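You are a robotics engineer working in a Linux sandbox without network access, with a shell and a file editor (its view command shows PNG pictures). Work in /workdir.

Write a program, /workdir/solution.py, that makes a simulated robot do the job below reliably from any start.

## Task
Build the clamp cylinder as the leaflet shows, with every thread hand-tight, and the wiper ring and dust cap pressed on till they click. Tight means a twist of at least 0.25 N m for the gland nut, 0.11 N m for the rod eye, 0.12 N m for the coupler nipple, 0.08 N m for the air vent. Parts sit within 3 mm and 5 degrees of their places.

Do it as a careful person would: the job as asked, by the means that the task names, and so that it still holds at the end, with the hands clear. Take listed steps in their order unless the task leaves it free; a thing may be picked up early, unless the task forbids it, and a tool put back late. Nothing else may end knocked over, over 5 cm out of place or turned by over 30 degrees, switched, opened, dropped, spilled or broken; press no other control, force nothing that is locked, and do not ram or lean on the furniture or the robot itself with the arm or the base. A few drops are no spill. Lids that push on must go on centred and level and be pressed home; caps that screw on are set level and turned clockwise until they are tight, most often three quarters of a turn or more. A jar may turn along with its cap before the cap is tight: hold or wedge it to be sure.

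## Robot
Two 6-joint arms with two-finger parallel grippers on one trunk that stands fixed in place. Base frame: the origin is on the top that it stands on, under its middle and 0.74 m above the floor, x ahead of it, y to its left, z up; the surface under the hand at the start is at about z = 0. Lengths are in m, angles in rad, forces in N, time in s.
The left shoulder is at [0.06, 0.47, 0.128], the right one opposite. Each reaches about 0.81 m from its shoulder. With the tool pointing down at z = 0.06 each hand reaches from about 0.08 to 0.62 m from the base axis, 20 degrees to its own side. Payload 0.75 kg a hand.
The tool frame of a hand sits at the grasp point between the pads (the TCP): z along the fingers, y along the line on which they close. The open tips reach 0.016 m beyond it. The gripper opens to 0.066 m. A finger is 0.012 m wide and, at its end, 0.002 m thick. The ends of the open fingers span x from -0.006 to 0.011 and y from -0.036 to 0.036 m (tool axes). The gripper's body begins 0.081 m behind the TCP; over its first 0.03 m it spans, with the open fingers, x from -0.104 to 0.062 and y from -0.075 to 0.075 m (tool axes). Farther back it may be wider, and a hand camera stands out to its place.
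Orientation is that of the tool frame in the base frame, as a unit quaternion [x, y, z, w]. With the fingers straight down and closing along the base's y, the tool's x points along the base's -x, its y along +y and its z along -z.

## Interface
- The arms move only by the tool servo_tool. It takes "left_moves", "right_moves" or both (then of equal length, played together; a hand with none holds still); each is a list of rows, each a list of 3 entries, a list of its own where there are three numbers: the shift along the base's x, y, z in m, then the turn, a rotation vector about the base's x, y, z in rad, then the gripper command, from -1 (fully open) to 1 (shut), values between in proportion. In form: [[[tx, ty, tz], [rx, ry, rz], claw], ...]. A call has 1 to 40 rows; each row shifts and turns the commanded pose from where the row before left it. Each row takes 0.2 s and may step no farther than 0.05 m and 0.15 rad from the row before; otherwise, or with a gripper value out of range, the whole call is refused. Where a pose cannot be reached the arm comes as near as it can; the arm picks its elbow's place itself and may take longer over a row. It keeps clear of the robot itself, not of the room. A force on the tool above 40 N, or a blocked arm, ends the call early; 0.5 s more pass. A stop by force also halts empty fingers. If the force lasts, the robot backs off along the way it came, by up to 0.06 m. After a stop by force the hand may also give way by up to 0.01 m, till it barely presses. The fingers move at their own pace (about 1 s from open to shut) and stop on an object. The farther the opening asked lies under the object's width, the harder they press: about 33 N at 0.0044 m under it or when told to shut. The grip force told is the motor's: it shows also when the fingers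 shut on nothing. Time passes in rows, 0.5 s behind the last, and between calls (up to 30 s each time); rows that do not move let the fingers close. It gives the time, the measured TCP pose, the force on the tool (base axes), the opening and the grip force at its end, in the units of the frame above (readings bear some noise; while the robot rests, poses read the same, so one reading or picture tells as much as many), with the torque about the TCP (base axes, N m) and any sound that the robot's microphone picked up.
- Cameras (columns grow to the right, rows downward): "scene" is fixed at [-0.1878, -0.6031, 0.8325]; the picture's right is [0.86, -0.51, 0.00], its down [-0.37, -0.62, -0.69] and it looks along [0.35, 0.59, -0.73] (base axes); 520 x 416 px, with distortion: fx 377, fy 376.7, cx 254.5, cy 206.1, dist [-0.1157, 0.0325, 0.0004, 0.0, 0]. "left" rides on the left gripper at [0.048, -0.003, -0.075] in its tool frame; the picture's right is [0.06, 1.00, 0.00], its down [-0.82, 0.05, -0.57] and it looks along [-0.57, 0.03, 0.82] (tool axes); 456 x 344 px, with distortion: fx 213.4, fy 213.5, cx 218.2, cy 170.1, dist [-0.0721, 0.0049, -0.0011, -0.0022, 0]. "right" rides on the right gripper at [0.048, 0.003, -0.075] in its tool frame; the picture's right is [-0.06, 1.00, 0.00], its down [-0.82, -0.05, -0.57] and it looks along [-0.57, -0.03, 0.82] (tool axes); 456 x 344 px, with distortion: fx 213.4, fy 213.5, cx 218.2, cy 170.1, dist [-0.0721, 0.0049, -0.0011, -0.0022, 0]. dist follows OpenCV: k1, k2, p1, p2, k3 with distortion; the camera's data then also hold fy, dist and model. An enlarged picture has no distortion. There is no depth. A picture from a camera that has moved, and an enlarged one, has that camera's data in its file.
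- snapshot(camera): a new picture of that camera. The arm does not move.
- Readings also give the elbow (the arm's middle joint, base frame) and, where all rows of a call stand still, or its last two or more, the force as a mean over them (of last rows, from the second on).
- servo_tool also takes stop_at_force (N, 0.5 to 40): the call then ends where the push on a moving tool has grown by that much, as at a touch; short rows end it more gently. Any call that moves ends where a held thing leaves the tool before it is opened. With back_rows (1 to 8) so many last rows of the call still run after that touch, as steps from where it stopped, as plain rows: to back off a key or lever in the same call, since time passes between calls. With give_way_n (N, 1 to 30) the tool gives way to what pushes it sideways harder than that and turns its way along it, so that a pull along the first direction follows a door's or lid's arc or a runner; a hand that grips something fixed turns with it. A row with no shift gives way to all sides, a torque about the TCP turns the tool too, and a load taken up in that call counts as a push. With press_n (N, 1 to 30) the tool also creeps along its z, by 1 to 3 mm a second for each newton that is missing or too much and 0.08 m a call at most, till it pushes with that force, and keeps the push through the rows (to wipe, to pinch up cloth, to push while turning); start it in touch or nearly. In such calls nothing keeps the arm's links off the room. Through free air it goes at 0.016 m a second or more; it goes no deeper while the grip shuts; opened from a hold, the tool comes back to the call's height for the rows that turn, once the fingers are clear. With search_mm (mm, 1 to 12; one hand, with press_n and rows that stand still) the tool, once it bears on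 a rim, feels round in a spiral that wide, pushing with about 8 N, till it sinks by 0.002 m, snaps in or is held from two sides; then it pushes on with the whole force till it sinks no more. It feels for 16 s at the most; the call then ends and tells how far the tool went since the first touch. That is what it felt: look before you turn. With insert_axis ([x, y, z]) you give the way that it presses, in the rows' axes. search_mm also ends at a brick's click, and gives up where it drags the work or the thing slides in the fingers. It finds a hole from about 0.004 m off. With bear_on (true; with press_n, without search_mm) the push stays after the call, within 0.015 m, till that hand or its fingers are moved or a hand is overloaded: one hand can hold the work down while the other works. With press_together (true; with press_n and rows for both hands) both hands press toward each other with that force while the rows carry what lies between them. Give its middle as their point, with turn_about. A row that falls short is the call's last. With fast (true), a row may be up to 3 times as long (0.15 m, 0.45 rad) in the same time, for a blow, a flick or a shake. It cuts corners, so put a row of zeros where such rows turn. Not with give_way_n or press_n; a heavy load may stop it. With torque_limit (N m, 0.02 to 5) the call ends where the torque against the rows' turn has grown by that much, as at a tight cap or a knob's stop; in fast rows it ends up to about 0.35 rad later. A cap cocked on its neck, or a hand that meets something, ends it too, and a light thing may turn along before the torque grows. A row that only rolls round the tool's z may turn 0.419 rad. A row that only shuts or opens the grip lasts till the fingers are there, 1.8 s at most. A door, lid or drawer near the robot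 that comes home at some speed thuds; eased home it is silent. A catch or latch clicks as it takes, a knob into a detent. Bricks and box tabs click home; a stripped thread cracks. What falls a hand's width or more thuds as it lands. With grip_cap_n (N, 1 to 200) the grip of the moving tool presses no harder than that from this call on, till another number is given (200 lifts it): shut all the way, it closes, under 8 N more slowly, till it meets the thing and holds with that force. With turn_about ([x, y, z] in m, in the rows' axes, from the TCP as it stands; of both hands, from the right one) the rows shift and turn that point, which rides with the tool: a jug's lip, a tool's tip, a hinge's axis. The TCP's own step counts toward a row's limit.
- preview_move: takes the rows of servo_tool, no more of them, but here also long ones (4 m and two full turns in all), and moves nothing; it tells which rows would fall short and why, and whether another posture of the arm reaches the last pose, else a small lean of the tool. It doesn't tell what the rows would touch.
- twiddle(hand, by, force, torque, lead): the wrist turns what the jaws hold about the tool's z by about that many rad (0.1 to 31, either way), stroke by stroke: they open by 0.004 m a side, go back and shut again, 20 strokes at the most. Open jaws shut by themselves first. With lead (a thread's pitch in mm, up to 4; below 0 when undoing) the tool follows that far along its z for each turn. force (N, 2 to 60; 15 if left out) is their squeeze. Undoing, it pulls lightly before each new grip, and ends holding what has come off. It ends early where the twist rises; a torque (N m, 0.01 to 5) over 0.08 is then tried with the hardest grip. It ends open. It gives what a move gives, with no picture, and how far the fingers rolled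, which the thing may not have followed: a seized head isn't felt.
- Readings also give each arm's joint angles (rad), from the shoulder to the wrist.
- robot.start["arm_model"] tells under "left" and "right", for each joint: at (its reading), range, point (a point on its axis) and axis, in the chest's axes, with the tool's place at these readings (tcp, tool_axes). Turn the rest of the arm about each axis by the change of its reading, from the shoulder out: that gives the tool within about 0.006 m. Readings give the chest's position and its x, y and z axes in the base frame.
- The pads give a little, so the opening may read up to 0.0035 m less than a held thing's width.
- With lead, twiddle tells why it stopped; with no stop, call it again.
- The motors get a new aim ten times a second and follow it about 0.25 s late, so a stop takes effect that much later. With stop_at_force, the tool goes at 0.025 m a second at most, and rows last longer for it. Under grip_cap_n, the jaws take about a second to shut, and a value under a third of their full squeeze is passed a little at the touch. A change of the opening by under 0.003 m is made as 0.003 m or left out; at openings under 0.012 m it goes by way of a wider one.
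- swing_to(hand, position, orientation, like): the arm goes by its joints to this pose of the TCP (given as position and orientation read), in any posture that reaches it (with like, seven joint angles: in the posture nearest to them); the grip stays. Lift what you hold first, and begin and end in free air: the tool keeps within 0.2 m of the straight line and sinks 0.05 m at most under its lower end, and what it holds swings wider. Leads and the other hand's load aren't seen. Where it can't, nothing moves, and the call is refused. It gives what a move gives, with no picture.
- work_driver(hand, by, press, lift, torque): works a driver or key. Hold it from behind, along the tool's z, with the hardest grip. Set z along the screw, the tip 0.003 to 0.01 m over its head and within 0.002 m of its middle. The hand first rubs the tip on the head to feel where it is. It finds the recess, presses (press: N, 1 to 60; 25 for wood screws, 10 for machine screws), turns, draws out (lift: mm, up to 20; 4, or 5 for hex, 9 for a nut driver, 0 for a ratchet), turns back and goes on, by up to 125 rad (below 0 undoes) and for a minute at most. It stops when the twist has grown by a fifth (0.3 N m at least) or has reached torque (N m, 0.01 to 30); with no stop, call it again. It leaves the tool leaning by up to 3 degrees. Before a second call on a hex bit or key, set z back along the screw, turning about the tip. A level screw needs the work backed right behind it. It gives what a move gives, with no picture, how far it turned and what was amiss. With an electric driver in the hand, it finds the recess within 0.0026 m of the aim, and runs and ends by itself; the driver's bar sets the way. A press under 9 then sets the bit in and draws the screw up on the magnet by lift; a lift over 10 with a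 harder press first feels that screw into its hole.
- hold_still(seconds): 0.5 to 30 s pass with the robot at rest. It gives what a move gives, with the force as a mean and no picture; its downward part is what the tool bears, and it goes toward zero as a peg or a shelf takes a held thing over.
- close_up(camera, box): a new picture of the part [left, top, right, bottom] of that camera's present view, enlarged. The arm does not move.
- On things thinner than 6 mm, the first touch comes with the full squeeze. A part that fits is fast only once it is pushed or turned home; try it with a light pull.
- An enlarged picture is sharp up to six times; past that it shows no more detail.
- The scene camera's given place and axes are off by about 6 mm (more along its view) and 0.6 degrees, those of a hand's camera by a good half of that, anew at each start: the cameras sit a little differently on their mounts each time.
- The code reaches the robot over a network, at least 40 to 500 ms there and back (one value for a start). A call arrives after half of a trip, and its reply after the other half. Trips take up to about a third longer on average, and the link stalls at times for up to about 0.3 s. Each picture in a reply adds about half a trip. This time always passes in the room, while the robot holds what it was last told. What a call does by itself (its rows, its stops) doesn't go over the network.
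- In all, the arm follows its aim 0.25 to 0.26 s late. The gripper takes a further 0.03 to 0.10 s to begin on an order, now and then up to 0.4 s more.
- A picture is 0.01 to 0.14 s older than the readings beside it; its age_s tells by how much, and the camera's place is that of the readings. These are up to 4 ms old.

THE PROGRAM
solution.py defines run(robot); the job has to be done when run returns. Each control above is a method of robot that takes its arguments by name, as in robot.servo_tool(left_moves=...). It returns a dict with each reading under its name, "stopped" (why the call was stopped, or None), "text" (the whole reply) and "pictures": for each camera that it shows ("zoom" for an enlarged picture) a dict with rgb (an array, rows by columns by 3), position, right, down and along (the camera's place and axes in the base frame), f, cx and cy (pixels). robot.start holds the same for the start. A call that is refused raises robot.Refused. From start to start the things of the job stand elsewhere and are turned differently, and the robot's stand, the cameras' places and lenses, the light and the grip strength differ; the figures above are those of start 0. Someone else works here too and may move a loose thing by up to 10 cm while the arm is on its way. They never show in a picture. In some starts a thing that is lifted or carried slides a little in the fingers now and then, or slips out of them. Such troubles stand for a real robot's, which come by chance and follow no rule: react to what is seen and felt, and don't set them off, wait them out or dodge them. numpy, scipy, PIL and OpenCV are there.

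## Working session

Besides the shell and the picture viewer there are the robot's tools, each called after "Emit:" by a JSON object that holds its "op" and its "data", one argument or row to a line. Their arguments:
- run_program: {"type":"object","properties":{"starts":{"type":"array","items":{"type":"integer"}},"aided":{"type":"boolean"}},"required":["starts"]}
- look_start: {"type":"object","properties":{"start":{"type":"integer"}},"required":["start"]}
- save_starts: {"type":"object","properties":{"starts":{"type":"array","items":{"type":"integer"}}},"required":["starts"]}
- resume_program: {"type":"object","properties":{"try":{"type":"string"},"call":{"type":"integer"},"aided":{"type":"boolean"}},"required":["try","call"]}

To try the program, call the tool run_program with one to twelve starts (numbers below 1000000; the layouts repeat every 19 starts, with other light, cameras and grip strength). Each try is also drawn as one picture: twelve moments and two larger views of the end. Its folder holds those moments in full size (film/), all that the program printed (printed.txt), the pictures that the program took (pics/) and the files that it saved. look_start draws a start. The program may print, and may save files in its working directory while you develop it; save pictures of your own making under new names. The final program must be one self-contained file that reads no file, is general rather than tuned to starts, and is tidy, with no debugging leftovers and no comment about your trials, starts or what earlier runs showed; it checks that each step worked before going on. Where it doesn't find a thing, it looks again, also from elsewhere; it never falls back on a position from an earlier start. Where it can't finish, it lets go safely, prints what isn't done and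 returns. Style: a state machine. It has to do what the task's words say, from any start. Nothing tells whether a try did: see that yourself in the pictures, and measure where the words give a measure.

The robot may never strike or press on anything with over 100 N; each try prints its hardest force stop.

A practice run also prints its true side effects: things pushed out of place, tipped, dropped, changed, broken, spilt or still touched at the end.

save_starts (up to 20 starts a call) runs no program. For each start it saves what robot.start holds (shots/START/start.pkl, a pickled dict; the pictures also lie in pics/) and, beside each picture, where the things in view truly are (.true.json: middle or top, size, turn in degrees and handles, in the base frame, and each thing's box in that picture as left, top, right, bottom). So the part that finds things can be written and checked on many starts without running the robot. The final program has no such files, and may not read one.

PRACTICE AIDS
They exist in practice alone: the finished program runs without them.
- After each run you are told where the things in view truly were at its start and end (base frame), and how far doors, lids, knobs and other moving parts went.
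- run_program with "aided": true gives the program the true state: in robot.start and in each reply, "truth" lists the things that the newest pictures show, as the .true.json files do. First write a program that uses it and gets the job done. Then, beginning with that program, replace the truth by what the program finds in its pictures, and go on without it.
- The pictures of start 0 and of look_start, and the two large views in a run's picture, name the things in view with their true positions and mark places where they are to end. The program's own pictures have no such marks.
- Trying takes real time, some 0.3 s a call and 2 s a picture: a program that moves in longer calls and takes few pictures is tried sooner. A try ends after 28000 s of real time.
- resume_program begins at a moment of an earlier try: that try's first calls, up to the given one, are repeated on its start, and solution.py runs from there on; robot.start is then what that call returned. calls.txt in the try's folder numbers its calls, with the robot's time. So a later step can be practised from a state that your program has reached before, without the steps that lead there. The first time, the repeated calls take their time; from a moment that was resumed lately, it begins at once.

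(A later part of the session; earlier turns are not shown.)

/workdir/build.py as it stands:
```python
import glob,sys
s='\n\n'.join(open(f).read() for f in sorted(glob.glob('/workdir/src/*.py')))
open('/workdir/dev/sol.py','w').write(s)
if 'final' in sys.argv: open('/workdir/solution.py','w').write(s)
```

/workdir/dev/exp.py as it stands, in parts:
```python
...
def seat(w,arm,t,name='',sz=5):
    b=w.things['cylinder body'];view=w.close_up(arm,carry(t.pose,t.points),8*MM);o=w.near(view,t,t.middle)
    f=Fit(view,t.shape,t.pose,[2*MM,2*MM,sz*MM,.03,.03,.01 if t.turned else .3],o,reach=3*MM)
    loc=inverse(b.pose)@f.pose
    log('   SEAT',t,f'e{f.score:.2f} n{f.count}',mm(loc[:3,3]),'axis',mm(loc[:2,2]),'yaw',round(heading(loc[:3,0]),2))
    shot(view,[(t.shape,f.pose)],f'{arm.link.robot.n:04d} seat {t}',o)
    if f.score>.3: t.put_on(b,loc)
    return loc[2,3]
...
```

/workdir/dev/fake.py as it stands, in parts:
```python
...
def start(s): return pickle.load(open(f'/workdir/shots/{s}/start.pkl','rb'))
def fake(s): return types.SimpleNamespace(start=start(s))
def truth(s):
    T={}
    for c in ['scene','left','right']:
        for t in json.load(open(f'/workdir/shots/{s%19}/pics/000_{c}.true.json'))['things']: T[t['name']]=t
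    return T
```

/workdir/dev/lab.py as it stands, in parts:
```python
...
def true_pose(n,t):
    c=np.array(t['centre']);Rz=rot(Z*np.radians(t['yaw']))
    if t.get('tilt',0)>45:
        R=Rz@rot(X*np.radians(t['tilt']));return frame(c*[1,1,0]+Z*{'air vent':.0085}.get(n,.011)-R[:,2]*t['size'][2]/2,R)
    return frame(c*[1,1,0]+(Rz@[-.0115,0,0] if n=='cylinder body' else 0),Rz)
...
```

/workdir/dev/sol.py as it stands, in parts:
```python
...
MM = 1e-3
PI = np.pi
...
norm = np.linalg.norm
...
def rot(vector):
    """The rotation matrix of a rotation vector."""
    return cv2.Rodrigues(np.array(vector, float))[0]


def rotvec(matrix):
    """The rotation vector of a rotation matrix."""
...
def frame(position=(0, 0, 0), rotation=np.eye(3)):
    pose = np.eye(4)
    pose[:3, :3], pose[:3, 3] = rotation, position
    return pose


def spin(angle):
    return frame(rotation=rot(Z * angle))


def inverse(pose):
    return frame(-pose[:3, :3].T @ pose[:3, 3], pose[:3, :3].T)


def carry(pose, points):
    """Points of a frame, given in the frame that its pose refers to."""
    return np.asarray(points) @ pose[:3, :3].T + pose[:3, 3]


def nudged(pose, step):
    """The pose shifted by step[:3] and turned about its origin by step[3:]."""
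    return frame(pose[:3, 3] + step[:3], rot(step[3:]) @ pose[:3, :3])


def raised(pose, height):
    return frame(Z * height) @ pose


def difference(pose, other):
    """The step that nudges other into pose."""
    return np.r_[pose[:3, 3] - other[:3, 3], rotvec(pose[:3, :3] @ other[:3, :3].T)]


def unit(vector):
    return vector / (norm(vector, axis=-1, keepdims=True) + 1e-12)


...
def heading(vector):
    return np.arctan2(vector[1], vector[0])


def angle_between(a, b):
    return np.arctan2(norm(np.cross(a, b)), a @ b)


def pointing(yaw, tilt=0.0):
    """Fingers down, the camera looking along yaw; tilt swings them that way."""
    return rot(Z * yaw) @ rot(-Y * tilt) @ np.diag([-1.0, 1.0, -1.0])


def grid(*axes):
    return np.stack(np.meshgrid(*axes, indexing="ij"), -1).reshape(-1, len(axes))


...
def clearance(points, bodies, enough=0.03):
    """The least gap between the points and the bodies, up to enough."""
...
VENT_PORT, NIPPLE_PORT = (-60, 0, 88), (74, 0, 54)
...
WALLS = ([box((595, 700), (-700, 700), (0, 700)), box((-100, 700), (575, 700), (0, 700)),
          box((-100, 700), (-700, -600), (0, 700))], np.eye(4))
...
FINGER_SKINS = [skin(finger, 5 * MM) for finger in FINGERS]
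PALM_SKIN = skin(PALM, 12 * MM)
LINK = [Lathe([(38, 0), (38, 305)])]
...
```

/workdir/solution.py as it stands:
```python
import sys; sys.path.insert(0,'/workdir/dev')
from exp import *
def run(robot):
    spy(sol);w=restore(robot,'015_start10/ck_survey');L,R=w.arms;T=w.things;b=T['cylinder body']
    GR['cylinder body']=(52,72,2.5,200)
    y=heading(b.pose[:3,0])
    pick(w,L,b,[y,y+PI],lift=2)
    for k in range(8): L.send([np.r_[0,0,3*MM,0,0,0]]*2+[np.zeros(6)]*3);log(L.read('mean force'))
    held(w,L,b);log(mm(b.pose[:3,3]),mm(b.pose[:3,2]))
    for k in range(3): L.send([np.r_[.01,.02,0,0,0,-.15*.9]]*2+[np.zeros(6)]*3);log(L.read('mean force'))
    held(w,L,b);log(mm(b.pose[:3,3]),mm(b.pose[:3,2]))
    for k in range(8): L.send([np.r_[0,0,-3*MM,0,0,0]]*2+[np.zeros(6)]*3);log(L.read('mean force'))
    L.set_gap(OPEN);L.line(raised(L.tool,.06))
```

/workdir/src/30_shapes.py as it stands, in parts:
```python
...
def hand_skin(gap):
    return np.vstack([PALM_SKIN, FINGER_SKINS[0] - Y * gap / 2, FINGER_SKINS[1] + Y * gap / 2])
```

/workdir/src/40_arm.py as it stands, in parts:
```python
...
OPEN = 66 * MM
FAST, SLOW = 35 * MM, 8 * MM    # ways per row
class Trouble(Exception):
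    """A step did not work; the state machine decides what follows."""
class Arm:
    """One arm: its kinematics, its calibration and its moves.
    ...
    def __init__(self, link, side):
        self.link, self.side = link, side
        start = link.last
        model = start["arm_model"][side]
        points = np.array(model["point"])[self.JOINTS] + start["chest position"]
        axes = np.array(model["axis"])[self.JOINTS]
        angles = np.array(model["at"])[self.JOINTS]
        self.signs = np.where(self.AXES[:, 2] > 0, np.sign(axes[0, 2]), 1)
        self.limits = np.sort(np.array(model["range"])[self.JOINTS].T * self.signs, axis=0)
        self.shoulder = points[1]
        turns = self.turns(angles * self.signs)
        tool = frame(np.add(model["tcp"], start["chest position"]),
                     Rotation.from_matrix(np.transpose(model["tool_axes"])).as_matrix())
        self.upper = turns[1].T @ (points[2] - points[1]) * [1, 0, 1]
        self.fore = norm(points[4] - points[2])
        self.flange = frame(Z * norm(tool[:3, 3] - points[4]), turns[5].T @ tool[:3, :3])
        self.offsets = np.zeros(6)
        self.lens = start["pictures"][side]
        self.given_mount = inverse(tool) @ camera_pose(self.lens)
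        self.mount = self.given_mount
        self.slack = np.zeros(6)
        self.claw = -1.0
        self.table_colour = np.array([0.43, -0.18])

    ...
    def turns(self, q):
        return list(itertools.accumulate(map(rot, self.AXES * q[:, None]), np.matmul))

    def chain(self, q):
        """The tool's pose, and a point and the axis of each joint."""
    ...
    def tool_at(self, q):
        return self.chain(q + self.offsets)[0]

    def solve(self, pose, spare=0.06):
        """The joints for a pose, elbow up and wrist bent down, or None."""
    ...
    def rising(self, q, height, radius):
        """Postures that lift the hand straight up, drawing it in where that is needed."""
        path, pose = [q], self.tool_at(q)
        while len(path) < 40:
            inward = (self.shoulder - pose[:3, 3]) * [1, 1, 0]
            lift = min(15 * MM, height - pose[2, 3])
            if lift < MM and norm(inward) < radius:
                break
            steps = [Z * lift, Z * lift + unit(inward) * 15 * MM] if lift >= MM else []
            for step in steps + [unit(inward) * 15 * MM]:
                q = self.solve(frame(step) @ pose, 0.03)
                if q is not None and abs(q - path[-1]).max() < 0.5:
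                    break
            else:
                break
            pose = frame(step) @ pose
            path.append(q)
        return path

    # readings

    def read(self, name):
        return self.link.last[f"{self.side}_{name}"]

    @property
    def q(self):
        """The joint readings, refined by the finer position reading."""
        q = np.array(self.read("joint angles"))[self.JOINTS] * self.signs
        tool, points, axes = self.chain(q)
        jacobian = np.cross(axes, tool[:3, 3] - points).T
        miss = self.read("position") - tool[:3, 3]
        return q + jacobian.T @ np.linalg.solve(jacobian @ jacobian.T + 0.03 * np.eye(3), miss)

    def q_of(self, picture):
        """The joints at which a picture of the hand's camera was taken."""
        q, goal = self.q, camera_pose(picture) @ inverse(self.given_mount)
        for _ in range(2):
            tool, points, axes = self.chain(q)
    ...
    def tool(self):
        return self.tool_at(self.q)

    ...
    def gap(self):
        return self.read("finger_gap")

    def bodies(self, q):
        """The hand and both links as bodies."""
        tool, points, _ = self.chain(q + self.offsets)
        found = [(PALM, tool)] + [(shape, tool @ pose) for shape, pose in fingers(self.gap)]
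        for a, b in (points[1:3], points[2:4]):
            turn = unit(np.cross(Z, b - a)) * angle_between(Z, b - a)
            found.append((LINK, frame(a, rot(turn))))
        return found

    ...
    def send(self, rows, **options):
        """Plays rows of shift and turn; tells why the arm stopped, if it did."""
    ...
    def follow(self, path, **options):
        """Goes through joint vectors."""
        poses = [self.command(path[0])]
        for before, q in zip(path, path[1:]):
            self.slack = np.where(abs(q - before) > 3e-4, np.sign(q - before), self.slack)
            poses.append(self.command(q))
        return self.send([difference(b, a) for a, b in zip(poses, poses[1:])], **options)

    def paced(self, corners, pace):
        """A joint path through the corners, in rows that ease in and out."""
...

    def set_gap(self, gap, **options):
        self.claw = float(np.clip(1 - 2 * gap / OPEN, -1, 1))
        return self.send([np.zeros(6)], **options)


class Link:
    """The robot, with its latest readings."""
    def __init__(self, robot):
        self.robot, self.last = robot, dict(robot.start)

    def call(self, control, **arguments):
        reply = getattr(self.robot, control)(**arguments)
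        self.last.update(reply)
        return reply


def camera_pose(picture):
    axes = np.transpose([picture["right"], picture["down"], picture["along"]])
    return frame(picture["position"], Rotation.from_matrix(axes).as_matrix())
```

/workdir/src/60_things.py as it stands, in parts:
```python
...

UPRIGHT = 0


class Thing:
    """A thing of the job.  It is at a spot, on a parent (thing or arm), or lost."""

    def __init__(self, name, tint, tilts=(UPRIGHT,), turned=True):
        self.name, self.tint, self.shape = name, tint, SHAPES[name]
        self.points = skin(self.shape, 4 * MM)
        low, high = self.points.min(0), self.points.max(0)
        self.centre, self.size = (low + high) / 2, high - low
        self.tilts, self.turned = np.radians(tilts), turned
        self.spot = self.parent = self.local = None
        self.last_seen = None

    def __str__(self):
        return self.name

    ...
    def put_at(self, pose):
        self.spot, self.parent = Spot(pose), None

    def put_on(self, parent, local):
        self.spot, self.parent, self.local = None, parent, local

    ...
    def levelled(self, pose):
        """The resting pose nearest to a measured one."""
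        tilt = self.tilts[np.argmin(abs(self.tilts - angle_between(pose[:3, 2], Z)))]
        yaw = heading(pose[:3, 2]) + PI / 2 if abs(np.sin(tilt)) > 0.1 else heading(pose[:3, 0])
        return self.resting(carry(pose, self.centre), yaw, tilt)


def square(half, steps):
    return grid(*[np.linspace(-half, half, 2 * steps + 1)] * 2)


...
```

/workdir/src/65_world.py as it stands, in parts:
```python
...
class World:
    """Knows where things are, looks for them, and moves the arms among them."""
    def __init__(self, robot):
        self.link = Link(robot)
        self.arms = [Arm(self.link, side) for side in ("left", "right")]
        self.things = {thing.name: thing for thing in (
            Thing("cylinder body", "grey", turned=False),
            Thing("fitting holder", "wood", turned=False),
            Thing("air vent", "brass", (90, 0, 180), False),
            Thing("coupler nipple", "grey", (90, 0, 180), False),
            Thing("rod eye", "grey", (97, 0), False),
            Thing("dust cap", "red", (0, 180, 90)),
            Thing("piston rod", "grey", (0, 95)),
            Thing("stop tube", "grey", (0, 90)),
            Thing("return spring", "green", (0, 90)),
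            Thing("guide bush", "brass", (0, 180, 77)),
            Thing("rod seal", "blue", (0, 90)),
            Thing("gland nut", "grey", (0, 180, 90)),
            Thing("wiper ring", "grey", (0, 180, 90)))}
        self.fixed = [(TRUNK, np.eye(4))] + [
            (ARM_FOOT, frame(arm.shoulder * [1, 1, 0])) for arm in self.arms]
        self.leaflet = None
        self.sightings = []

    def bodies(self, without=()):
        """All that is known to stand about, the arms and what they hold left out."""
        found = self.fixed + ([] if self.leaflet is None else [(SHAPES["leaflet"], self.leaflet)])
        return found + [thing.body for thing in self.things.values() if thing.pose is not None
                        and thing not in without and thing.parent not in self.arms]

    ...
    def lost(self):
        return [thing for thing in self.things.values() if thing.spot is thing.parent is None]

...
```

```bash
cd /workdir && python3 - <<'E'
import re
def sub(f,a,b,n=1):
    s=open(f).read();assert s.count(a)>=1,(f,a);open(f,'w').write(s.replace(a,b,n))
# maths
sub('src/10_maths.py','''def pointing(yaw''','''def aligning(a, b):
    """The least rotation that takes one direction to another."""
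    return rot(unit(np.cross(a, b)) * angle_between(a, b))


def pointing(yaw''')
# solids
s=open('src/20_solids.py').read()
s+='''

def gaps(points, bodies):
    """The gap between each point and the nearest of the bodies."""
    return np.min([solid.gap(carry(inverse(pose), points))
                   for shape, pose in bodies for solid in shape if not solid.cut], axis=0)
'''
open('src/20_solids.py','w').write(s)
# arm
f='src/40_arm.py'
sub(f,'''        self.flange = frame(Z * norm(tool[:3, 3] - points[4]), turns[5].T @ tool[:3, :3])''',
'''        self.flange = frame(Z * norm(tool[:3, 3] - points[4]), (turns[5].T @ tool[:3, :3]).round())''')
sub(f,'''            steps = [Z * lift, Z * lift + unit(inward) * 15 * MM] if lift >= MM else []
            for step in steps + [unit(inward) * 15 * MM]:
                q = self.solve(frame(step) @ pose, 0.03)
                if q is not None and abs(q - path[-1]).max() < 0.5:
                    break
            else:
                break
            pose = frame(step) @ pose
            path.append(q)
        return path
''','''            up, draw = np.r_[Z * lift, 0, 0, 0], np.r_[unit(inward) * 15 * MM, 0, 0, 0]
            lean = np.r_[0, 0, 0, np.cross(Z, unit(inward)) * 0.06]
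            for step in ([up, up + lean, up + draw] if lift >= MM else []) + [draw]:
                q = self.solve(nudged(pose, step), 0.03)
                if q is not None and abs(q - path[-1]).max() < 0.5 \\
                        and self.bend(q) > min(0.35, self.bend(path[-1]) - 0.001):
                    break
            else:
                break
            pose = nudged(pose, step)
            path.append(q)
        return path

    def bend(self, q):
        """How far the elbow is from straight."""
        return q[2] + self.offsets[2] - np.arctan2(self.upper[0], self.upper[2])

    def strain(self, q):
        """How awkward a posture is: about 0 at ease and 1 near the arm's limits."""
        return (2 * max(0, 0.8 - self.bend(q)) + 2 * max(0, 0.7 - q[4]) + 2 * max(0, q[4] - 1.85)
                + 0.15 * abs(q[3]) + 0.08 * abs(q[5]))
''')
sub(f,'''        """Postures that lift the hand straight up, drawing it in where that is needed."""''','''        """Postures that lift the hand straight up, leaning it or drawing it in if need be."""''')
sub(f,'''            turn = unit(np.cross(Z, b - a)) * angle_between(Z, b - a)
            found.append((LINK, frame(a, rot(turn))))''','''            found.append((LINK, frame(a, aligning(Z, b - a))))''')
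sub(f,'''    def set_gap(self, gap, **options):
        self.claw = float(np.clip(1 - 2 * gap / OPEN, -1, 1))
        return self.send([np.zeros(6)], **options)
''','''    def lift(self, height):
        q = self.q
        path = self.rising(q, self.tool[2, 3] + height, 1)
        return self.follow(self.paced(path + path[-1:], SLOW))

    def roll(self, angle, step, sink=0.0, **options):
        """Turns the hand about its axis, clockwise from above, while it sinks."""
        q = self.q
        end = self.solve(raised(self.tool, -sink), -1) if sink else None
        end = np.r_[(q if end is None else end)[:5], q[5] + angle]
        return self.follow(np.linspace(q, end, 2 + int(abs(angle) / step)), **options)

    def press(self, force, **options):
        return self.send(np.zeros((6, 6)), press_n=force, **options)

    def relax(self):
        """Takes the push off the tool, which stays where it is."""
        self.send([np.r_[Z * MM, 0, 0, 0]] * 8, stop_at_force=1)

    def aim_gap(self, gap):
        """Sets the opening that the fingers take on during the next move."""
        self.claw = float(np.clip(1 - 2 * gap / OPEN, -1, 1))

    def set_gap(self, gap, **options):
        self.aim_gap(gap)
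        return self.send(np.zeros((1, 6)), **options)
''')
sub(f,'''    def bodies(self, q):''','''    @property
    def twist(self):
        """The torque with which the hand turns a thing clockwise."""
        return self.read("ft_torque")[2]

    def bodies(self, q):''')
sub(f,'''        self.robot, self.last = robot, dict(robot.start)
''','''        self.robot, self.last, self.heard = robot, dict(robot.start), ""
''')
sub(f,'''        reply = getattr(self.robot, control)(**arguments)
        self.last.update(reply)
''','''        try:
            reply = getattr(self.robot, control)(**arguments)
        except self.robot.Refused as refusal:
            raise Trouble(f"refused: {refusal}") from None
        self.last.update(reply)
        self.heard += str(reply.get("heard") or "")
''')
E
cd dev && python3 ../build.py && python3 - <<'E'
from sol import *;from fake import *
for s in (0,5,10):
  lk=Link(fake(s))
  for side in('left','right'):
    a=Arm(lk,side);print(a.flange.round(4).tolist(), difference(a.tool,frame(a.read('position'),Rotation.from_quat(a.read('orientation')).as_matrix()))*1e3)
E
```

```text
[[1.0, 0.0, -0.0, 0.0], [-0.0, 1.0, -0.0, 0.0], [0.0, 0.0, 1.0, 0.1997], [0.0, 0.0, 0.0, 1.0]] [-0.0086  0.1178 -0.0654  0.9815  1.5855 -0.3291]
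[[1.0, -0.0, -0.0, 0.0], [0.0, 1.0, 0.0, 0.0], [0.0, -0.0, 1.0, 0.1997], [0.0, 0.0, 0.0, 1.0]] [-0.0384 -0.0348  0.0009  0.0174  0.8187  2.2853]
[[1.0, 0.0, -0.0, 0.0], [-0.0, 1.0, -0.0, 0.0], [0.0, 0.0, 1.0, 0.1998], [0.0, 0.0, 0.0, 1.0]] [ 0.0517 -0.0291  0.0366 -0.5962 -0.5982 -1.3597]
[[1.0, -0.0, -0.0, 0.0], [0.0, 1.0, 0.0, 0.0], [0.0, -0.0, 1.0, 0.1997], [0.0, 0.0, 0.0, 1.0]] [-0.0353 -0.017  -0.0116  1.0167 -0.2101  0.7512]
[[1.0, 0.0, -0.0, 0.0], [-0.0, 1.0, -0.0, 0.0], [0.0, 0.0, 1.0, 0.1998], [0.0, 0.0, 0.0, 1.0]] [-0.0003  0.02   -0.0385 -1.483   0.254  -1.1896]
[[1.0, -0.0, -0.0, 0.0], [0.0, 1.0, -0.0, 0.0], [0.0, 0.0, 1.0, 0.1997], [0.0, 0.0, 0.0, 1.0]] [ 0.0813  0.0267 -0.0006  0.8369  1.0168 -0.1972]
```

```bash
cd /workdir && python3 - <<'E'
def sub(f,a,b,n=1):
    s=open(f).read();assert s.count(a)>=1,(f,a);open(f,'w').write(s.replace(a,b,n))
f='src/40_arm.py'
sub(f,'''        tool = frame(np.add(model["tcp"], start["chest position"]),
                     Rotation.from_matrix(np.transpose(model["tool_axes"])).as_matrix())
''','''        tool = frame(np.add(model["tcp"], start["chest position"]), turns[5])
''')
sub(f,'''frame(Z * norm(tool[:3, 3] - points[4]), (turns[5].T @ tool[:3, :3]).round())''','''frame(Z * norm(tool[:3, 3] - points[4]))''')
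E
python3 build.py; cd dev; python3 - <<'E'
from sol import *;from fake import *
for s in (0,5,10):
  lk=Link(fake(s))
  for side in('left','right'):
    a=Arm(lk,side);m=lk.last['arm_model'][side];t=Rotation.from_matrix(np.transpose(m['tool_axes'])).as_matrix()
    q=np.array(m['at'])[a.JOINTS]*a.signs
    print(rotvec(a.turns(q)[5].T@t)*1e3, a.given_mount[:3,3]*1e3, rotvec(a.given_mount))
print(lk.last['arm_model']['left'])
E
```

```text
[ 0.0395 -0.8261 -0.8363] [ 48.9964  -2.6818 -74.3823] [-0.4908 -0.4618  1.4604]
[-0.0218 -0.7405  0.7287] [ 46.895    2.9289 -74.8132] [-0.4696 -0.4982  1.5771]
[ 0.0175 -0.7067 -0.9852] [ 49.0436  -2.3612 -74.2012] [-0.4913 -0.4621  1.4581]
[-0.0138 -0.793   0.8632] [ 46.9221   2.7551 -74.5066] [-0.47   -0.4985  1.5748]
[ 0.0246 -0.9247 -0.8179] [ 49.0262  -2.6405 -74.3139] [-0.4918 -0.4613  1.4577]
[ 0.068  -0.6699  0.8417] [ 47.0993   2.5309 -74.8977] [-0.47   -0.4977  1.5744]
{'at': [0.92206, 0.41364, 0.0, 0.87755, 0.00087, 1.87466, 0.91525], 'range': [[-3.05433, 3.05433], [-1.81514, 1.22173], [0.0, 0.0], [0.03491, 3.10669], [-3.05433, 3.05433], [-1.8326, 2.19911], [-3.05433, 3.05433]], 'point': [[0.06, 0.47, -0.048], [0.06, 0.47, 0.0], [0.06, 0.47, 0.0], [0.1658, 0.3305, 0.2508], [0.2819, 0.1773, 0.306], [0.34, 0.1007, 0.3336], [0.3384, 0.1027, 0.2289]], 'axis': [[0.0, 0.0, -1.0], [0.7968, 0.6042, 0.0], [0.0, 0.0, 0.0], [0.7968, 0.6042, 0.0], [-0.5807, 0.7659, -0.276], [0.797, 0.604, -0.0008], [0.0152, -0.0188, 0.9997]], 'slides': [False, False, False, False, False, False, False], 'tcp': [0.3371, 0.1045, 0.1339], 'tool_axes': [[-0.9999, 0.0061, 0.0145], [0.0064, 0.9998, 0.0187], [-0.0144, 0.0188, -0.9997]]}
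```

```bash
cd /workdir && python3 - <<'E'
def sub(f,a,b,n=1):
    s=open(f).read();assert s.count(a)>=1,(f,a);open(f,'w').write(s.replace(a,b,n))
f='src/60_things.py'
sub(f,'''UPRIGHT = 0


class Thing:
    """A thing of the job.  It is at a spot, on a parent (thing or arm), or lost."""

    def __init__(self, name, tint, tilts=(UPRIGHT,), turned=True):''','''class Thing:
    """A thing of the job.  It is at a spot, on a parent (thing or arm), or lost.

    It can rest on the table at each of its tilts, in degrees and the likeliest first.
    """

    def __init__(self, name, tint, tilts=(0,), turned=False):''')
sub(f,'''def square(half, steps):''','''class Part(Thing):
    """A thing to be mounted, with heights in mm.

    The pads hold it at its waist, and the finger tips reach deeper by depth.
    Its foot goes down over the port, past the rims, to where it enters; from
    there it falls, is pushed, or is screwed to its seat.
    """

    def __init__(self, name, tint, tilts, waist, depth, width, rims, entry, seat, port=(0, 0),
                 flats=0, squeeze=200, push=0, clicks=False, torque=0, pitch=0):
        super().__init__(name, tint, tilts, turned=not flats)
        self.waist, self.depth, self.width = waist * MM, depth * MM, width * MM
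        self.rims, self.entry, self.seat = np.array(rims) * MM, entry * MM, seat * MM
        self.port = np.r_[port[:2], 0] * MM
        self.flats, self.squeeze = flats, squeeze
        self.push, self.clicks, self.torque, self.pitch = push, clicks, torque, pitch * MM


def parts_in_order():
    return [
        Part("air vent", "brass", (90, 0, 180), 14, 2.5, 17, [88], 86, 79, VENT_PORT,
             flats=6, torque=0.08, pitch=1),
        Part("coupler nipple", "grey", (90, 0, 180), 15.5, 3, 22, [54], 52, 44, NIPPLE_PORT,
             flats=6, torque=0.12, pitch=1.3),
        Part("dust cap", "red", (0, 180, 90), 12, 5, 23, [84], 70, 65, NIPPLE_PORT, push=30, clicks=True),
        Part("piston rod", "grey", (0, 95), 80, 6, 18, [112], 25, 24.5),
        Part("stop tube", "grey", (0, 90), 15, 6, 26, [183.5, 166], 104, 44.5),
        Part("return spring", "green", (0, 90), 26, 6, 35.4, [183.5, 112], 95, 44.5, squeeze=15),
        Part("guide bush", "brass", (0, 180, 77), 18, 5, 46, [183.5, 166, 112], 103, 98),
        Part("rod seal", "blue", (0, 90), 4, 2, 30, [183.5, 166], 122, 120, push=10),
        Part("gland nut", "grey", (0, 180, 90), 14, 6, 58, [183.5, 137, 120, 112], 105.5, 99.4,
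             torque=0.25, pitch=1.5),
        Part("wiper ring", "grey", (0, 180, 90), 6, 2.5, 35, [183.5, 159], 135, 131.5, push=30, clicks=True),
        Part("rod eye", "grey", (97, 0), 35, 9, 14, [183.5], 178, 167, flats=2, torque=0.11, pitch=1.25)]


def square(half, steps):''')
f='src/65_world.py'
s=open(f).read()
a=s.index('        self.things = {thing.name');b=s.index('        self.fixed =')
s=s[:a]+'''        self.base, self.parts = Thing("cylinder body", "grey"), parts_in_order()
        self.things = [self.base, Thing("fitting holder", "wood")] + self.parts
'''+s[b:]
s=s.replace('self.things.values()','self.things')
open(f,'w').write(s)
E
cat > src/70_plan.py <<'E'
# ---------------------------------------------------------------- planning

TIP = 16 * MM               # how far the finger tips reach beyond the tool's origin
LEAN, TURN = 0.87, PI / 2   # a part is taken with the hand leaning, and then turned
YAWS = np.arange(24) * PI / 12


def stands(pose):
    return pose[2, 2] > 0.9


class Grasp:
    """A way for an arm to take a part: the hand's yaw, and its lean if the part is to be turned."""

    def __init__(self, arm, part, yaw, lean=0.0):
        self.arm, self.part, self.yaw, self.lean = arm, part, yaw, lean
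        self.ease = -np.inf

    def tool(self, pose):
        """The tool's pose for the part at some pose."""
        part, rotation = self.part, pointing(self.yaw, self.lean)
        middle = carry(pose, Z * part.waist if stands(pose) or part.flats else part.centre)
        aside = 0.7 * MM if part.torque and stands(pose) else 2.5 * MM
        tool = frame(middle - rotation @ [aside, 0, TIP - part.depth], rotation)
        return raised(tool, max(0, 1.5 * MM - carry(tool, FINGER_SKINS[0])[:, 2].min()))

    def opening(self, pose):
        across = carry(inverse(self.tool(pose)) @ pose, self.part.points)
        return min(OPEN, np.ptp(across[across[:, 2] < TIP, 1]) + 20 * MM)

    def rise(self, pose):
        """How far above the grasp the fingers are clear of the part."""
        top = carry(pose, self.part.points)[:, 2].max()
        return max(40 * MM, top + TIP + 8 * MM - self.tool(pose)[2, 3])


def holding(local, yaw, lean, axis):
    """The hand's rotation, near some yaw and lean, that puts the held part's axis along axis."""
    rotation = pointing(yaw, lean)
    return aligning(rotation @ local[:3, 2], axis) @ rotation


class Planner:
    """Chooses arms, grasps and stopovers on the table."""

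    def __init__(self, world):
        self.world = world
        self.failed = []

    def obstacles(self, without):
        return self.world.bodies(without) + [WALLS]

    def ease(self, arm, tool, heights, gap, obstacles):
        """How easily the hand passes some heights above a pose: at best 1, and -inf if it can't."""
        postures = [arm.solve(raised(tool, height)) for height in heights]
        if any(q is None for q in postures) or np.ptp(postures, axis=0).max() > 1:
            return -np.inf
        points, room = hand_skin(gap), 0.03
        for q in postures:
            pose, joints, _ = arm.chain(q + arm.offsets)
            forearm = clearance(np.linspace(joints[2], joints[3], 8), obstacles, 0.07) - 0.04
            palm = carry(pose, PALM_SKIN)[:, 2].min()
            room = min(clearance(carry(pose, points), obstacles, room), forearm, 2 * palm)
            if room < 3 * MM:
                return -np.inf
        return min(room / 0.012, 0.9 + room / 0.3) - max(map(arm.strain, postures))

    def grasp(self, arm, part, pose, lean=0.0):
        """The easiest grasp of a part at some pose."""
        if abs(pose[2, 2]) < 0.9:
            yaws = heading(-pose[:3, 2]) + np.array([0] if lean else [0, PI])
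        elif part.flats:
            yaws = heading(pose[:3, 0]) + np.arange(part.flats) * 2 * PI / part.flats
        else:
            yaws = YAWS
        obstacles = self.obstacles([part] if part.parent is None else self.assembly())
        options = [Grasp(arm, part, yaw, lean) for yaw in yaws]
        for grasp in options:
            tool = grasp.tool(pose)
            grasp.ease = self.ease(arm, tool, np.linspace(0, grasp.rise(pose), 3),
                                   grasp.opening(pose), obstacles)
            if lean and clearance(carry(tool, PALM_SKIN), [(part.shape, pose)]) < 2 * MM:
                grasp.ease = -np.inf
            grasp.ease -= sum(0.5 for old in self.failed if norm(difference(tool, old) * [9, 9, 9, 1, 1, 1]) < 0.5)
        return max(options, key=lambda grasp: grasp.ease)

    # mounting

    def assembly(self):
        base = self.world.base
        return [base] + [part for part in self.world.parts if part.parent is base]

    def over_port(self, part, local, yaw, height):
        """The tool's pose that holds a part upright, its foot at some height on its way."""
        rotation = holding(local, yaw, 0, Z)
        foot = carry(self.world.base.pose, part.port + Z * height)
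        return frame(foot - rotation @ local[:3, 3], rotation)

    def mounting(self, arm, part, local):
        """The ease and the yaw of the best way down; a thread starts where the hand can turn far."""
        obstacles, options = self.obstacles(self.assembly()), []
        heights = np.linspace(0, part.rims[0] + 10 * MM - part.entry, 3)
        for yaw in YAWS:
            tool = self.over_port(part, local, yaw, part.entry)
            ease = self.ease(arm, tool, heights, part.width, obstacles)
            if part.torque and ease > -np.inf:
                ease += 0.15 * (self.free_roll(arm, arm.solve(tool), 1) - 5)
            options.append((ease, yaw))
        return max(options)

    def free_roll(self, arm, q, way):
        """How far the hand can turn from a posture, clockwise (1) or back (-1)."""
        obstacles, points = self.obstacles(self.assembly()), hand_skin(OPEN)
        limit = 2.95 - way * q[5]
        for angle in np.arange(0.2, limit + 0.2, 0.2):
            tool = arm.tool_at(q) @ spin(way * min(angle, limit))
            if clearance(carry(tool, points), obstacles, 0.01) < 8 * MM:
                return angle - 0.2
        return max(limit, 0)

    # stopovers

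    def free_cells(self, part, arms):
        """Places on the table with room around them that suit the arms, the best first."""
        cells = grid(np.arange(-0.04, 0.5, 0.015), np.arange(-0.5, 0.5, 0.015), [0.01])
        room = gaps(cells, self.obstacles([part])) - part.size[:2].max() / 2
        merit = np.minimum(room, 0.06) - 0.02 * norm(cells - part.middle, axis=1)
        for arm in arms:
            reach = norm((cells - arm.shoulder)[:, :2], axis=1)
            merit -= 0.2 * np.maximum(abs(reach - 0.34) - 0.07, 0) + (reach > 0.57)
        merit[room < 12 * MM] = -1
        while merit.max() > -0.5:
            cell = cells[merit.argmax()]
            merit[norm(cells - cell, axis=1) < 0.04] = -1
            yield cell

    def laying(self, grasp, local, pose, cell, yaw):
        """The tool's pose that sets a part down at a cell; it was taken at some pose."""
        part, lean = grasp.part, grasp.lean and grasp.lean - TURN
        if not grasp.lean:
            tilt = angle_between(part.levelled(pose)[:3, 2], Z)
        else:
            tilt = 0 if pose[2, 2] > -0.9 else min(part.tilts, key=lambda tilt: abs(tilt - PI / 2))
        level = unit(pointing(yaw, lean) @ local[:3, 2] * [1, 1, 0])
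        tool = frame(rotation=holding(local, yaw, lean, np.cos(tilt) * Z + np.sin(tilt) * level))
        shift = cell - carry(tool @ local, part.centre)
        shift[2] = -carry(tool @ local, part.points)[:, 2].min()
        return frame(shift) @ tool

    def outlook(self, part, pose, fitters):
        """How near a part at some pose is to being mounted; each stopover costs 1."""
        best = -np.inf
        for arm in self.world.arms:
            if not stands(pose):
                best = max(best, self.grasp(arm, part, pose, LEAN).ease - (1 if arm in fitters else 1.3))
            elif arm in fitters:
                best = max(best, min(self.grasp(arm, part, pose).ease, fitters[arm]))
        return max(best, -2) if stands(pose) else best - (pose[2, 2] < -0.9)

    def stopover(self, grasp, local, pose, fitters):
        """The merit, cell and hand's yaw of the best place to set a part down for another grasp."""
        arm, part = grasp.arm, grasp.part
        obstacles, best = self.obstacles([part]), (-np.inf, None, None)
        cells = [cell for pair in itertools.zip_longest(*(self.free_cells(part, {arm, other})
                                                          for other in {arm, *fitters}))
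                 for cell in pair if cell is not None]
        for count, cell in enumerate(cells[:16]):
            options = []
            for yaw in YAWS[::2]:
                tool = self.laying(grasp, local, pose, cell, yaw)
                ease = self.ease(arm, tool, (0, 0.02, 0.05), part.width + 16 * MM, obstacles)
                if clearance(carry(tool @ local, part.points), obstacles) > 10 * MM and ease > -np.inf:
                    options.append((ease, yaw, tool @ local))
            options.sort(key=lambda option: -option[0])
            for ease, yaw, laid in options[:1] if options and stands(options[0][2]) else options:
                merit = 0.5 * ease + self.outlook(part, laid, fitters) - 0.02 * count
                if merit > best[0]:
                    best = merit, cell, yaw
            if best[0] > 1.2 - 0.1 * count:
                break
        return best

    def fitters(self, part):
        """The arms that can mount a part, and how easily."""
        local = inverse(Grasp(None, part, 0).tool(np.eye(4)))
        eases = {arm: self.mounting(arm, part, local)[0] for arm in self.world.arms}
        return {arm: ease for arm, ease in eases.items() if ease > max(eases.values()) - 1}

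    def plan(self, part):
        """The next grasp of a part, and whether it is the one that mounts it."""
        fitters, pose, options = self.fitters(part), part.pose, []
        if not fitters:
            raise Trouble(f"no arm can reach the place of the {part}")
        for arm in self.world.arms:
            grasp = self.grasp(arm, part, pose)
            if stands(pose) and arm in fitters:
                options.append((1.5 * min(grasp.ease, fitters[arm]) + 1, True, grasp))
        for arm, lean in itertools.product(self.world.arms, [0.0] if stands(pose) else [LEAN, 0.0]):
            if max([option[0] for option in options], default=0) > 1.2:
                break
            grasp = self.grasp(arm, part, pose, lean)
            if grasp.ease > -np.inf:
                merit = self.stopover(grasp, inverse(grasp.tool(pose)) @ pose, pose, fitters)[0]
                options.append((merit + grasp.ease - 1, False, grasp))
        merit, mounts, grasp = max(options, key=lambda option: option[0], default=(-np.inf, 0, 0))
        if merit == -np.inf:
            raise Trouble(f"no way to take the {part}")
        return grasp, mounts
E
python3 build.py; cd dev; cat > t20.py <<'E'
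from lab import *
import sys,time
def world(s):
    w=World(fake(s));T=truth(s)
    for t in w.things:
        if t.name in T:
            P=true_pose(t.name,T[t.name]);t.put_at(t.levelled(P))
    l=T['leaflet'];w.leaflet=frame(np.array(l['centre'])*[1,1,0],rot(Z*np.radians(l['yaw'])))
    return w
for s in map(int,sys.argv[1:]):
    w=world(s);pl=Planner(w);out=[];t0=time.time()
    for p in w.parts:
        if p.pose is None: continue
        o=p.name.split()[-1]+':'
        for k in range(5):
            try: g,m=pl.plan(p)
            except Trouble as e: o+=str(e);break
            o+=g.arm.side[0].upper()+('t' if g.lean else '')+'%.1f'%g.ease
            F=pl.fitters(p)
            if m: o+='>%.1f'%F[g.arm];break
            pose=p.pose;local=inverse(g.tool(pose))@pose
            me,cell,yaw=pl.stopover(g,local,pose,F);p.put_at(p.levelled(pl.laying(g,local,pose,cell,yaw)@local));o+='(%.1f)'%me
        p.put_on(w.base,frame(p.port+Z*p.seat));out.append(o)
    print(s,'%.0fs'%(time.time()-t0),' '.join(out),flush=True)
E
(python3 t20.py 0 1 2 3 4 5 6 7 8 9 > /tmp/a.txt & python3 t20.py 10 11 12 13 14 15 16 17 18 > /tmp/b.txt; wait; cat /tmp/a.txt /tmp/b.txt)
```

```text
0 15s vent:no way to take the air vent nipple:Rt0.6(0.9)L0.9>0.5 cap:R1.0(1.4)L0.9>1.0 rod:L1.0>1.0 tube:L0.8>1.0 spring:L0.9>1.0 bush:L1.0>1.0 nut:R1.0(1.3)L0.9>0.9 ring:L1.0>1.0 eye:R0.8(0.1)Lt0.7(1.3)L1.0>0.9
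1 23s vent:R0.9(0.1)Rt0.7(1.3)R1.0>0.9 nipple:Lt0.7(1.2)R1.0>0.8 cap:R1.0>0.7 rod:L1.0(0.8)R0.3>1.0 tube:R1.0>1.0 spring:L0.9(1.5)R1.0>1.0 bush:L1.0(1.3)R0.8>1.0 seal:L0.9(1.4)R0.9>1.0 nut:R1.0>0.9 ring:R1.0>1.0 eye:R0.9(0.1)Rt0.7(1.3)R0.9>0.9
2 26s vent:R1.0(0.1)Rt0.7(1.4)R1.0>0.9 nipple:Rt0.4(1.3)R1.0>0.9 cap:no way to take the dust cap rod:no way to take the piston rod tube:L1.0>0.4 spring:L1.0>0.1 bush:L1.0>0.3 seal:R0.9>1.0 nut:R1.0>0.9 ring:R1.0>1.0 eye:R0.8(0.1)Rt0.7(1.3)R0.9>0.9
3 14s vent:Rt0.7(1.2)R1.0>0.8 nipple:no way to take the coupler nipple cap:R1.0(1.4)L1.0>1.0 rod:L1.0>1.0 tube:L1.0>1.0 spring:L1.0>1.0 bush:L1.0>1.0 seal:no way to take the rod seal nut:L0.9>0.9 ring:R1.0(1.2)L0.7>1.0 eye:R0.8(0.1)Lt0.7(1.3)L1.0>0.9
4 10s vent:Lt0.4(0.9)L0.9>0.4 nipple:no way to take the coupler nipple cap:R1.0(1.3)L1.0>1.0 rod:L1.0>1.0 tube:L1.0>1.0 spring:L1.0>1.0 bush:L1.0>1.0 seal:L1.0>1.0 nut:L1.0>0.9 ring:R1.0(1.4)L0.9>1.0 eye:no way to take the rod eye
5 18s vent:R1.0(0.1)Rt0.7(0.5)L0.9>0.1 nipple:Rt0.7(1.1)L1.0>0.9 cap:L0.3>1.0 rod:R1.0(1.4)L0.9>1.0 tube:L1.0>1.0 spring:L0.9>1.0 bush:L1.0>1.0 seal:L1.0>1.0 nut:R1.0(1.4)L0.9>0.9 ring:R0.9(1.4)L0.9>1.0 eye:Rt0.7(1.3)L0.9>0.9
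6 16s vent:R0.3(0.1)Rt0.7(1.3)R1.0>0.9 nipple:no way to take the coupler nipple cap:R1.0>1.0 rod:no way to take the piston rod tube:L0.9(1.4)R1.0>1.0 spring:L1.0(1.3)R1.0>1.0 bush:L1.0(1.1)R1.0>1.0 seal:R0.8>1.0 nut:R1.0>0.9 ring:R1.0>1.0 eye:Rt0.6(1.3)R0.9>0.9
7 23s vent:R0.8(0.2)Rt0.7(1.4)R1.0>0.9 nipple:R0.9(0.2)Rt0.7(1.4)R1.0>0.9 cap:R0.3>1.0 rod:L1.0(1.2)R0.9>1.0 tube:no way to take the stop tube spring:L1.0(1.2)R0.9>1.0 bush:L1.0(1.2)R0.9>1.0 seal:R0.4>1.0 nut:R0.9>0.9 ring:no way to take the wiper ring eye:Rt0.7(1.2)R0.8>0.9
8 13s vent:no arm can reach the place of the air vent nipple:Rt0.5(1.3)L1.0>0.9 cap:L1.0>1.0 rod:L1.0>1.0 tube:L0.9>1.0 spring:L1.0>1.0 bush:L1.0>1.0 seal:L1.0>1.0 nut:L1.0>0.8 ring:R1.0(1.4)L0.9>1.0 eye:R0.9(0.1)Lt0.7(1.2)L1.0>0.8
9 25s vent:R0.9(0.2)Rt0.7(1.3)R1.0>0.9 nipple:no way to take the coupler nipple cap:R1.0>0.8 rod:L1.0>0.3 tube:L1.0>0.2 spring:L1.0>-0.1 bush:L1.0>0.1 seal:L1.0>0.3 nut:R1.0>0.4 ring:R1.0>0.5 eye:R0.9(0.1)Rt0.7(0.4)R0.9>0.0
10 23s vent:R1.0(-0.1)Rt0.7(0.3)L0.1>0.5 nipple:R0.9(0.1)Rt0.7(1.3)R1.0>0.9 cap:R1.0>1.0 rod:L1.0>1.0 tube:L1.0>0.9 spring:no way to take the return spring bush:R0.8>0.2 seal:L0.9>1.0 nut:no way to take the gland nut ring:R1.0>0.4 eye:Rt-0.1(0.8)L0.9>0.7
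11 19s vent:no way to take the air vent nipple:R0.9(0.1)Rt0.7(1.3)R1.0>0.9 cap:no way to take the dust cap rod:L1.0(1.1)R0.7>1.0 tube:L1.0(1.5)R1.0>1.0 spring:L1.0(1.4)R1.0>1.0 bush:L0.9(1.5)R1.0>1.0 seal:L1.0(1.2)R0.7>1.0 nut:R1.0>0.9 ring:R0.4>1.0 eye:Rt-0.1(1.3)R1.0>0.9
12 16s vent:Rt0.6(1.1)R1.0>0.7 nipple:no way to take the coupler nipple cap:R0.9>1.0 rod:R1.0>1.0 tube:L1.0>0.9 spring:L1.0>0.8 bush:L1.0>0.9 seal:L0.9>1.0 nut:R0.9>0.9 ring:R1.0>1.0 eye:R0.9(0.1)Rt0.7(1.2)R0.8>0.8
13 15s vent:Rt0.6(1.3)R1.0>0.9 nipple:Lt0.6(1.3)L1.0>0.9 cap:R1.0>1.0 rod:L1.0>0.6 tube:L0.9>0.5 bush:L0.6>0.4 seal:L1.0>0.6 nut:R0.9>0.7 ring:R0.9>0.8 eye:Rt0.7(0.9)R0.9>0.5
14 24s vent:L0.2(0.1)Lt0.7(1.3)L1.0>0.9 nipple:Rt0.7(1.1)L0.9>0.9 cap:L0.9>1.0 rod:R1.0(0.8)L1.0>1.0 tube:L1.0>1.0 spring:L1.0>1.0 bush:L1.0>1.0 seal:no way to take the rod seal nut:R1.0(1.1)L0.6>0.9 ring:L0.9>1.0 eye:R1.0(-0.1)Lt0.7(1.2)L0.9>0.9
15 22s vent:L0.8(0.1)Lt0.6(0.9)L0.9>0.5 nipple:Rt0.6(1.2)R1.0>0.7 rod:R0.9>0.9 tube:no way to take the stop tube spring:L0.6(1.2)R1.0>0.7 bush:L1.0(1.3)R0.8>0.8 seal:L1.0(1.3)R0.9>0.9 nut:R1.0>0.8 ring:R0.9>0.9 eye:Rt0.7(1.0)R0.9>0.6
16 23s vent:R1.0(0.1)Lt0.7(1.3)L0.9>0.9 nipple:R0.6(0.1)Lt0.7(1.3)L0.9>0.9 cap:R1.0(1.4)L1.0>1.0 rod:no way to take the piston rod tube:L0.1>1.0 spring:L1.0>1.0 bush:L1.0>1.0 seal:L1.0>1.0 nut:L1.0>0.9 ring:R1.0(1.4)L0.9>1.0 eye:Lt0.7(1.3)L0.9>0.9
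17 26s vent:R0.4(0.1)Rt0.7(1.3)R0.9>0.9 nipple:L0.8(0.0)Lt0.6(1.3)L0.9>0.9 rod:R0.8>1.0 tube:L1.0(1.4)R1.0>1.0 spring:L0.9(1.4)R1.0>1.0 bush:L1.0(1.3)R0.8>1.0 seal:L1.0(1.4)R0.9>1.0 nut:R0.9>0.9 ring:R1.0>1.0 eye:Lt0.6(1.2)R0.8>0.9
18 20s vent:Rt0.7(1.4)R1.0>0.9 nipple:L0.9(0.0)Rt0.5(1.3)R0.9>0.9 cap:R1.0>1.0 rod:R0.7>1.0 tube:L1.0(1.3)R0.9>1.0 spring:L1.0(1.2)R0.9>1.0 bush:L1.0(1.2)R0.9>1.0 seal:L1.0(1.3)R0.9>1.0 nut:no way to take the gland nut ring:no way to take the wiper ring eye:Rt0.6(1.2)R0.8>0.9
```

```bash
cd /workdir/dev && sed -i 's/^for s in map(int,sys.argv\[1:\]):/for s in map(int,sys.argv[1:] if __name__=="__main__" else []):/' t20.py && cat > t21.py <<'E'
from t20 import *
for s,n in [(0,'air vent'),(2,'dust cap'),(2,'piston rod'),(3,'coupler nipple'),(3,'rod seal'),(4,'coupler nipple'),(4,'rod eye'),(6,'coupler nipple'),(6,'piston rod'),(7,'stop tube'),(7,'wiper ring'),(9,'coupler nipple'),(10,'return spring'),(10,'gland nut'),(11,'air vent'),(11,'dust cap'),(12,'coupler nipple'),(14,'rod seal'),(15,'stop tube'),(16,'piston rod'),(18,'gland nut'),(18,'wiper ring')]:
    w=world(s);pl=Planner(w);p=[t for t in w.parts if t.name==n][0];pose=p.pose
    arm=min(w.arms,key=lambda a:norm(a.shoulder-p.middle));res=[]
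    yaws=YAWS[::2] if stands(pose) else heading(-pose[:3,2])+np.array([0,PI])
    for y in yaws:
        g=Grasp(arm,p,y);T=g.tool(pose);qs=[arm.solve(raised(T,h)) for h in(0,g.rise(pose))]
        if any(q is None for q in qs): res.append('ik'+str(arm.solve(T,-1).round(1) if arm.solve(T,-1) is not None and not res else ''));continue
        pts=carry(T,hand_skin(g.opening(pose)));_,J,_=arm.chain(qs[0])
        res.append('%d/%d/%d'%(1e3*clearance(pts,w.fixed),1e3*clearance(pts,w.bodies([p])[3:]+[WALLS]),1e3*(clearance(np.linspace(J[2],J[3],8),w.bodies([p]),.07)-.04)))
    print(s,n,mm(p.middle-arm.shoulder)[:2],*res)
E
python3 t21.py
```

```text
0 air vent [-56. 135.] -16/30/30 -16/30/30
2 dust cap [ 39.9 133.9] -10/21/30 2/19/30 9/25/30 6/30/30 -1/25/30 -9/19/30 -11/21/29 -2/19/27 -53/25/27 -52/30/27 -5/25/28 -9/19/29
2 piston rod [   3.9 -165.1] 20/30/30 11/30/30 2/30/30 ik 2/30/30 11/30/30 20/30/30 14/30/30 30/30/30 30/30/30 30/30/30 14/30/30
3 coupler nipple [ 49.9 161. ] 14/1/30 -19/1/30
3 rod seal [  36.9 -140. ] -4/30/30 -5/30/30 0/30/30 -48/30/30 -48/30/30 0/30/30 -4/30/30 -5/30/30 0/30/30 12/30/30 6/30/30 4/30/30
4 coupler nipple [134.  26.] -12/30/29 -15/30/27
4 rod eye [ 70. 125.] -7/19/30 -7/19/30
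6 coupler nipple [ 77. 208.] 27/-9/30 30/-9/30
6 piston rod [ -17. -142.] 0/30/30 0/30/30 2/30/30 ik 2/30/30 0/30/30 0/30/30 0/30/30 14/30/30 12/30/30 12/30/30 0/30/30
7 stop tube [ 100. -131.] 17/0/30 18/4/30 11/27/30 2/28/30 ik -22/30/30 13/30/30 18/30/30 13/30/30 26/28/30 30/22/30 30/30/30
7 wiper ring [ 71. 136.] 2/13/30 14/13/30 23/20/30 17/30/30 3/26/30 8/14/30 0/13/30 -14/13/30 ik -24/30/30 0/26/30 8/14/30
9 coupler nipple [-18.1 389. ] -9/28/30 ik
10 return spring [112.  -99.3] 13/30/30 -1/30/30 1/30/30 2/30/30 -41/30/30 -43/30/30 1/30/30 -2/30/30 1/30/30 6/30/30 20/30/30 19/30/30
10 gland nut [ 70.  131.7] -2/13/30 11/14/30 17/23/30 11/30/30 -1/29/30 3/17/30 -3/13/30 -18/13/30 ik -26/30/30 -2/26/30 3/14/30
11 air vent [-46. 126.] -21/-6/24 -21/-6/23
11 dust cap [ 23. 124.] -20/30/16 -16/28/17 -2/19/18 -4/21/18 -10/19/18 -25/28/16 -20/30/15 -20/28/14 -55/19/13 -64/21/13 -15/19/14 -25/28/15
12 coupler nipple [-22.1 382.9] -21/28/30 -21/24/30
14 rod seal [ 103.9 -116. ] 12/16/30 7/16/30 3/25/30 5/30/30 -37/30/30 -35/20/30 8/16/30 7/16/30 4/24/30 18/30/30 22/30/30 26/20/30
15 stop tube [  81.9 -112. ] -8/28/30 -7/30/29 -14/30/27 -16/30/26 ik -41/30/26 -12/28/27 -6/30/28 -12/30/29 9/30/30 8/28/30 11/30/30
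16 piston rod [   8. -190.] 30/30/30 30/30/30 14/30/30 ik 6/30/30 30/30/30 30/30/30 30/30/30 30/30/30 30/30/30 30/30/30 30/30/30
18 gland nut [ 85.1 115.1] -5/27/30 14/27/30 11/30/30 7/30/30 -9/30/30 -3/30/30 -6/27/30 -38/25/30 ik -12/30/30 -9/30/30 -3/29/30
18 wiper ring [ 30.1 402.1] 0/-6/30 -11/9/30 -9/14/30 -8/9/30 -7/9/30 -20/11/30 -1/15/30 -11/7/30 -9/19/30 ik 2/12/30 2/12/30
```

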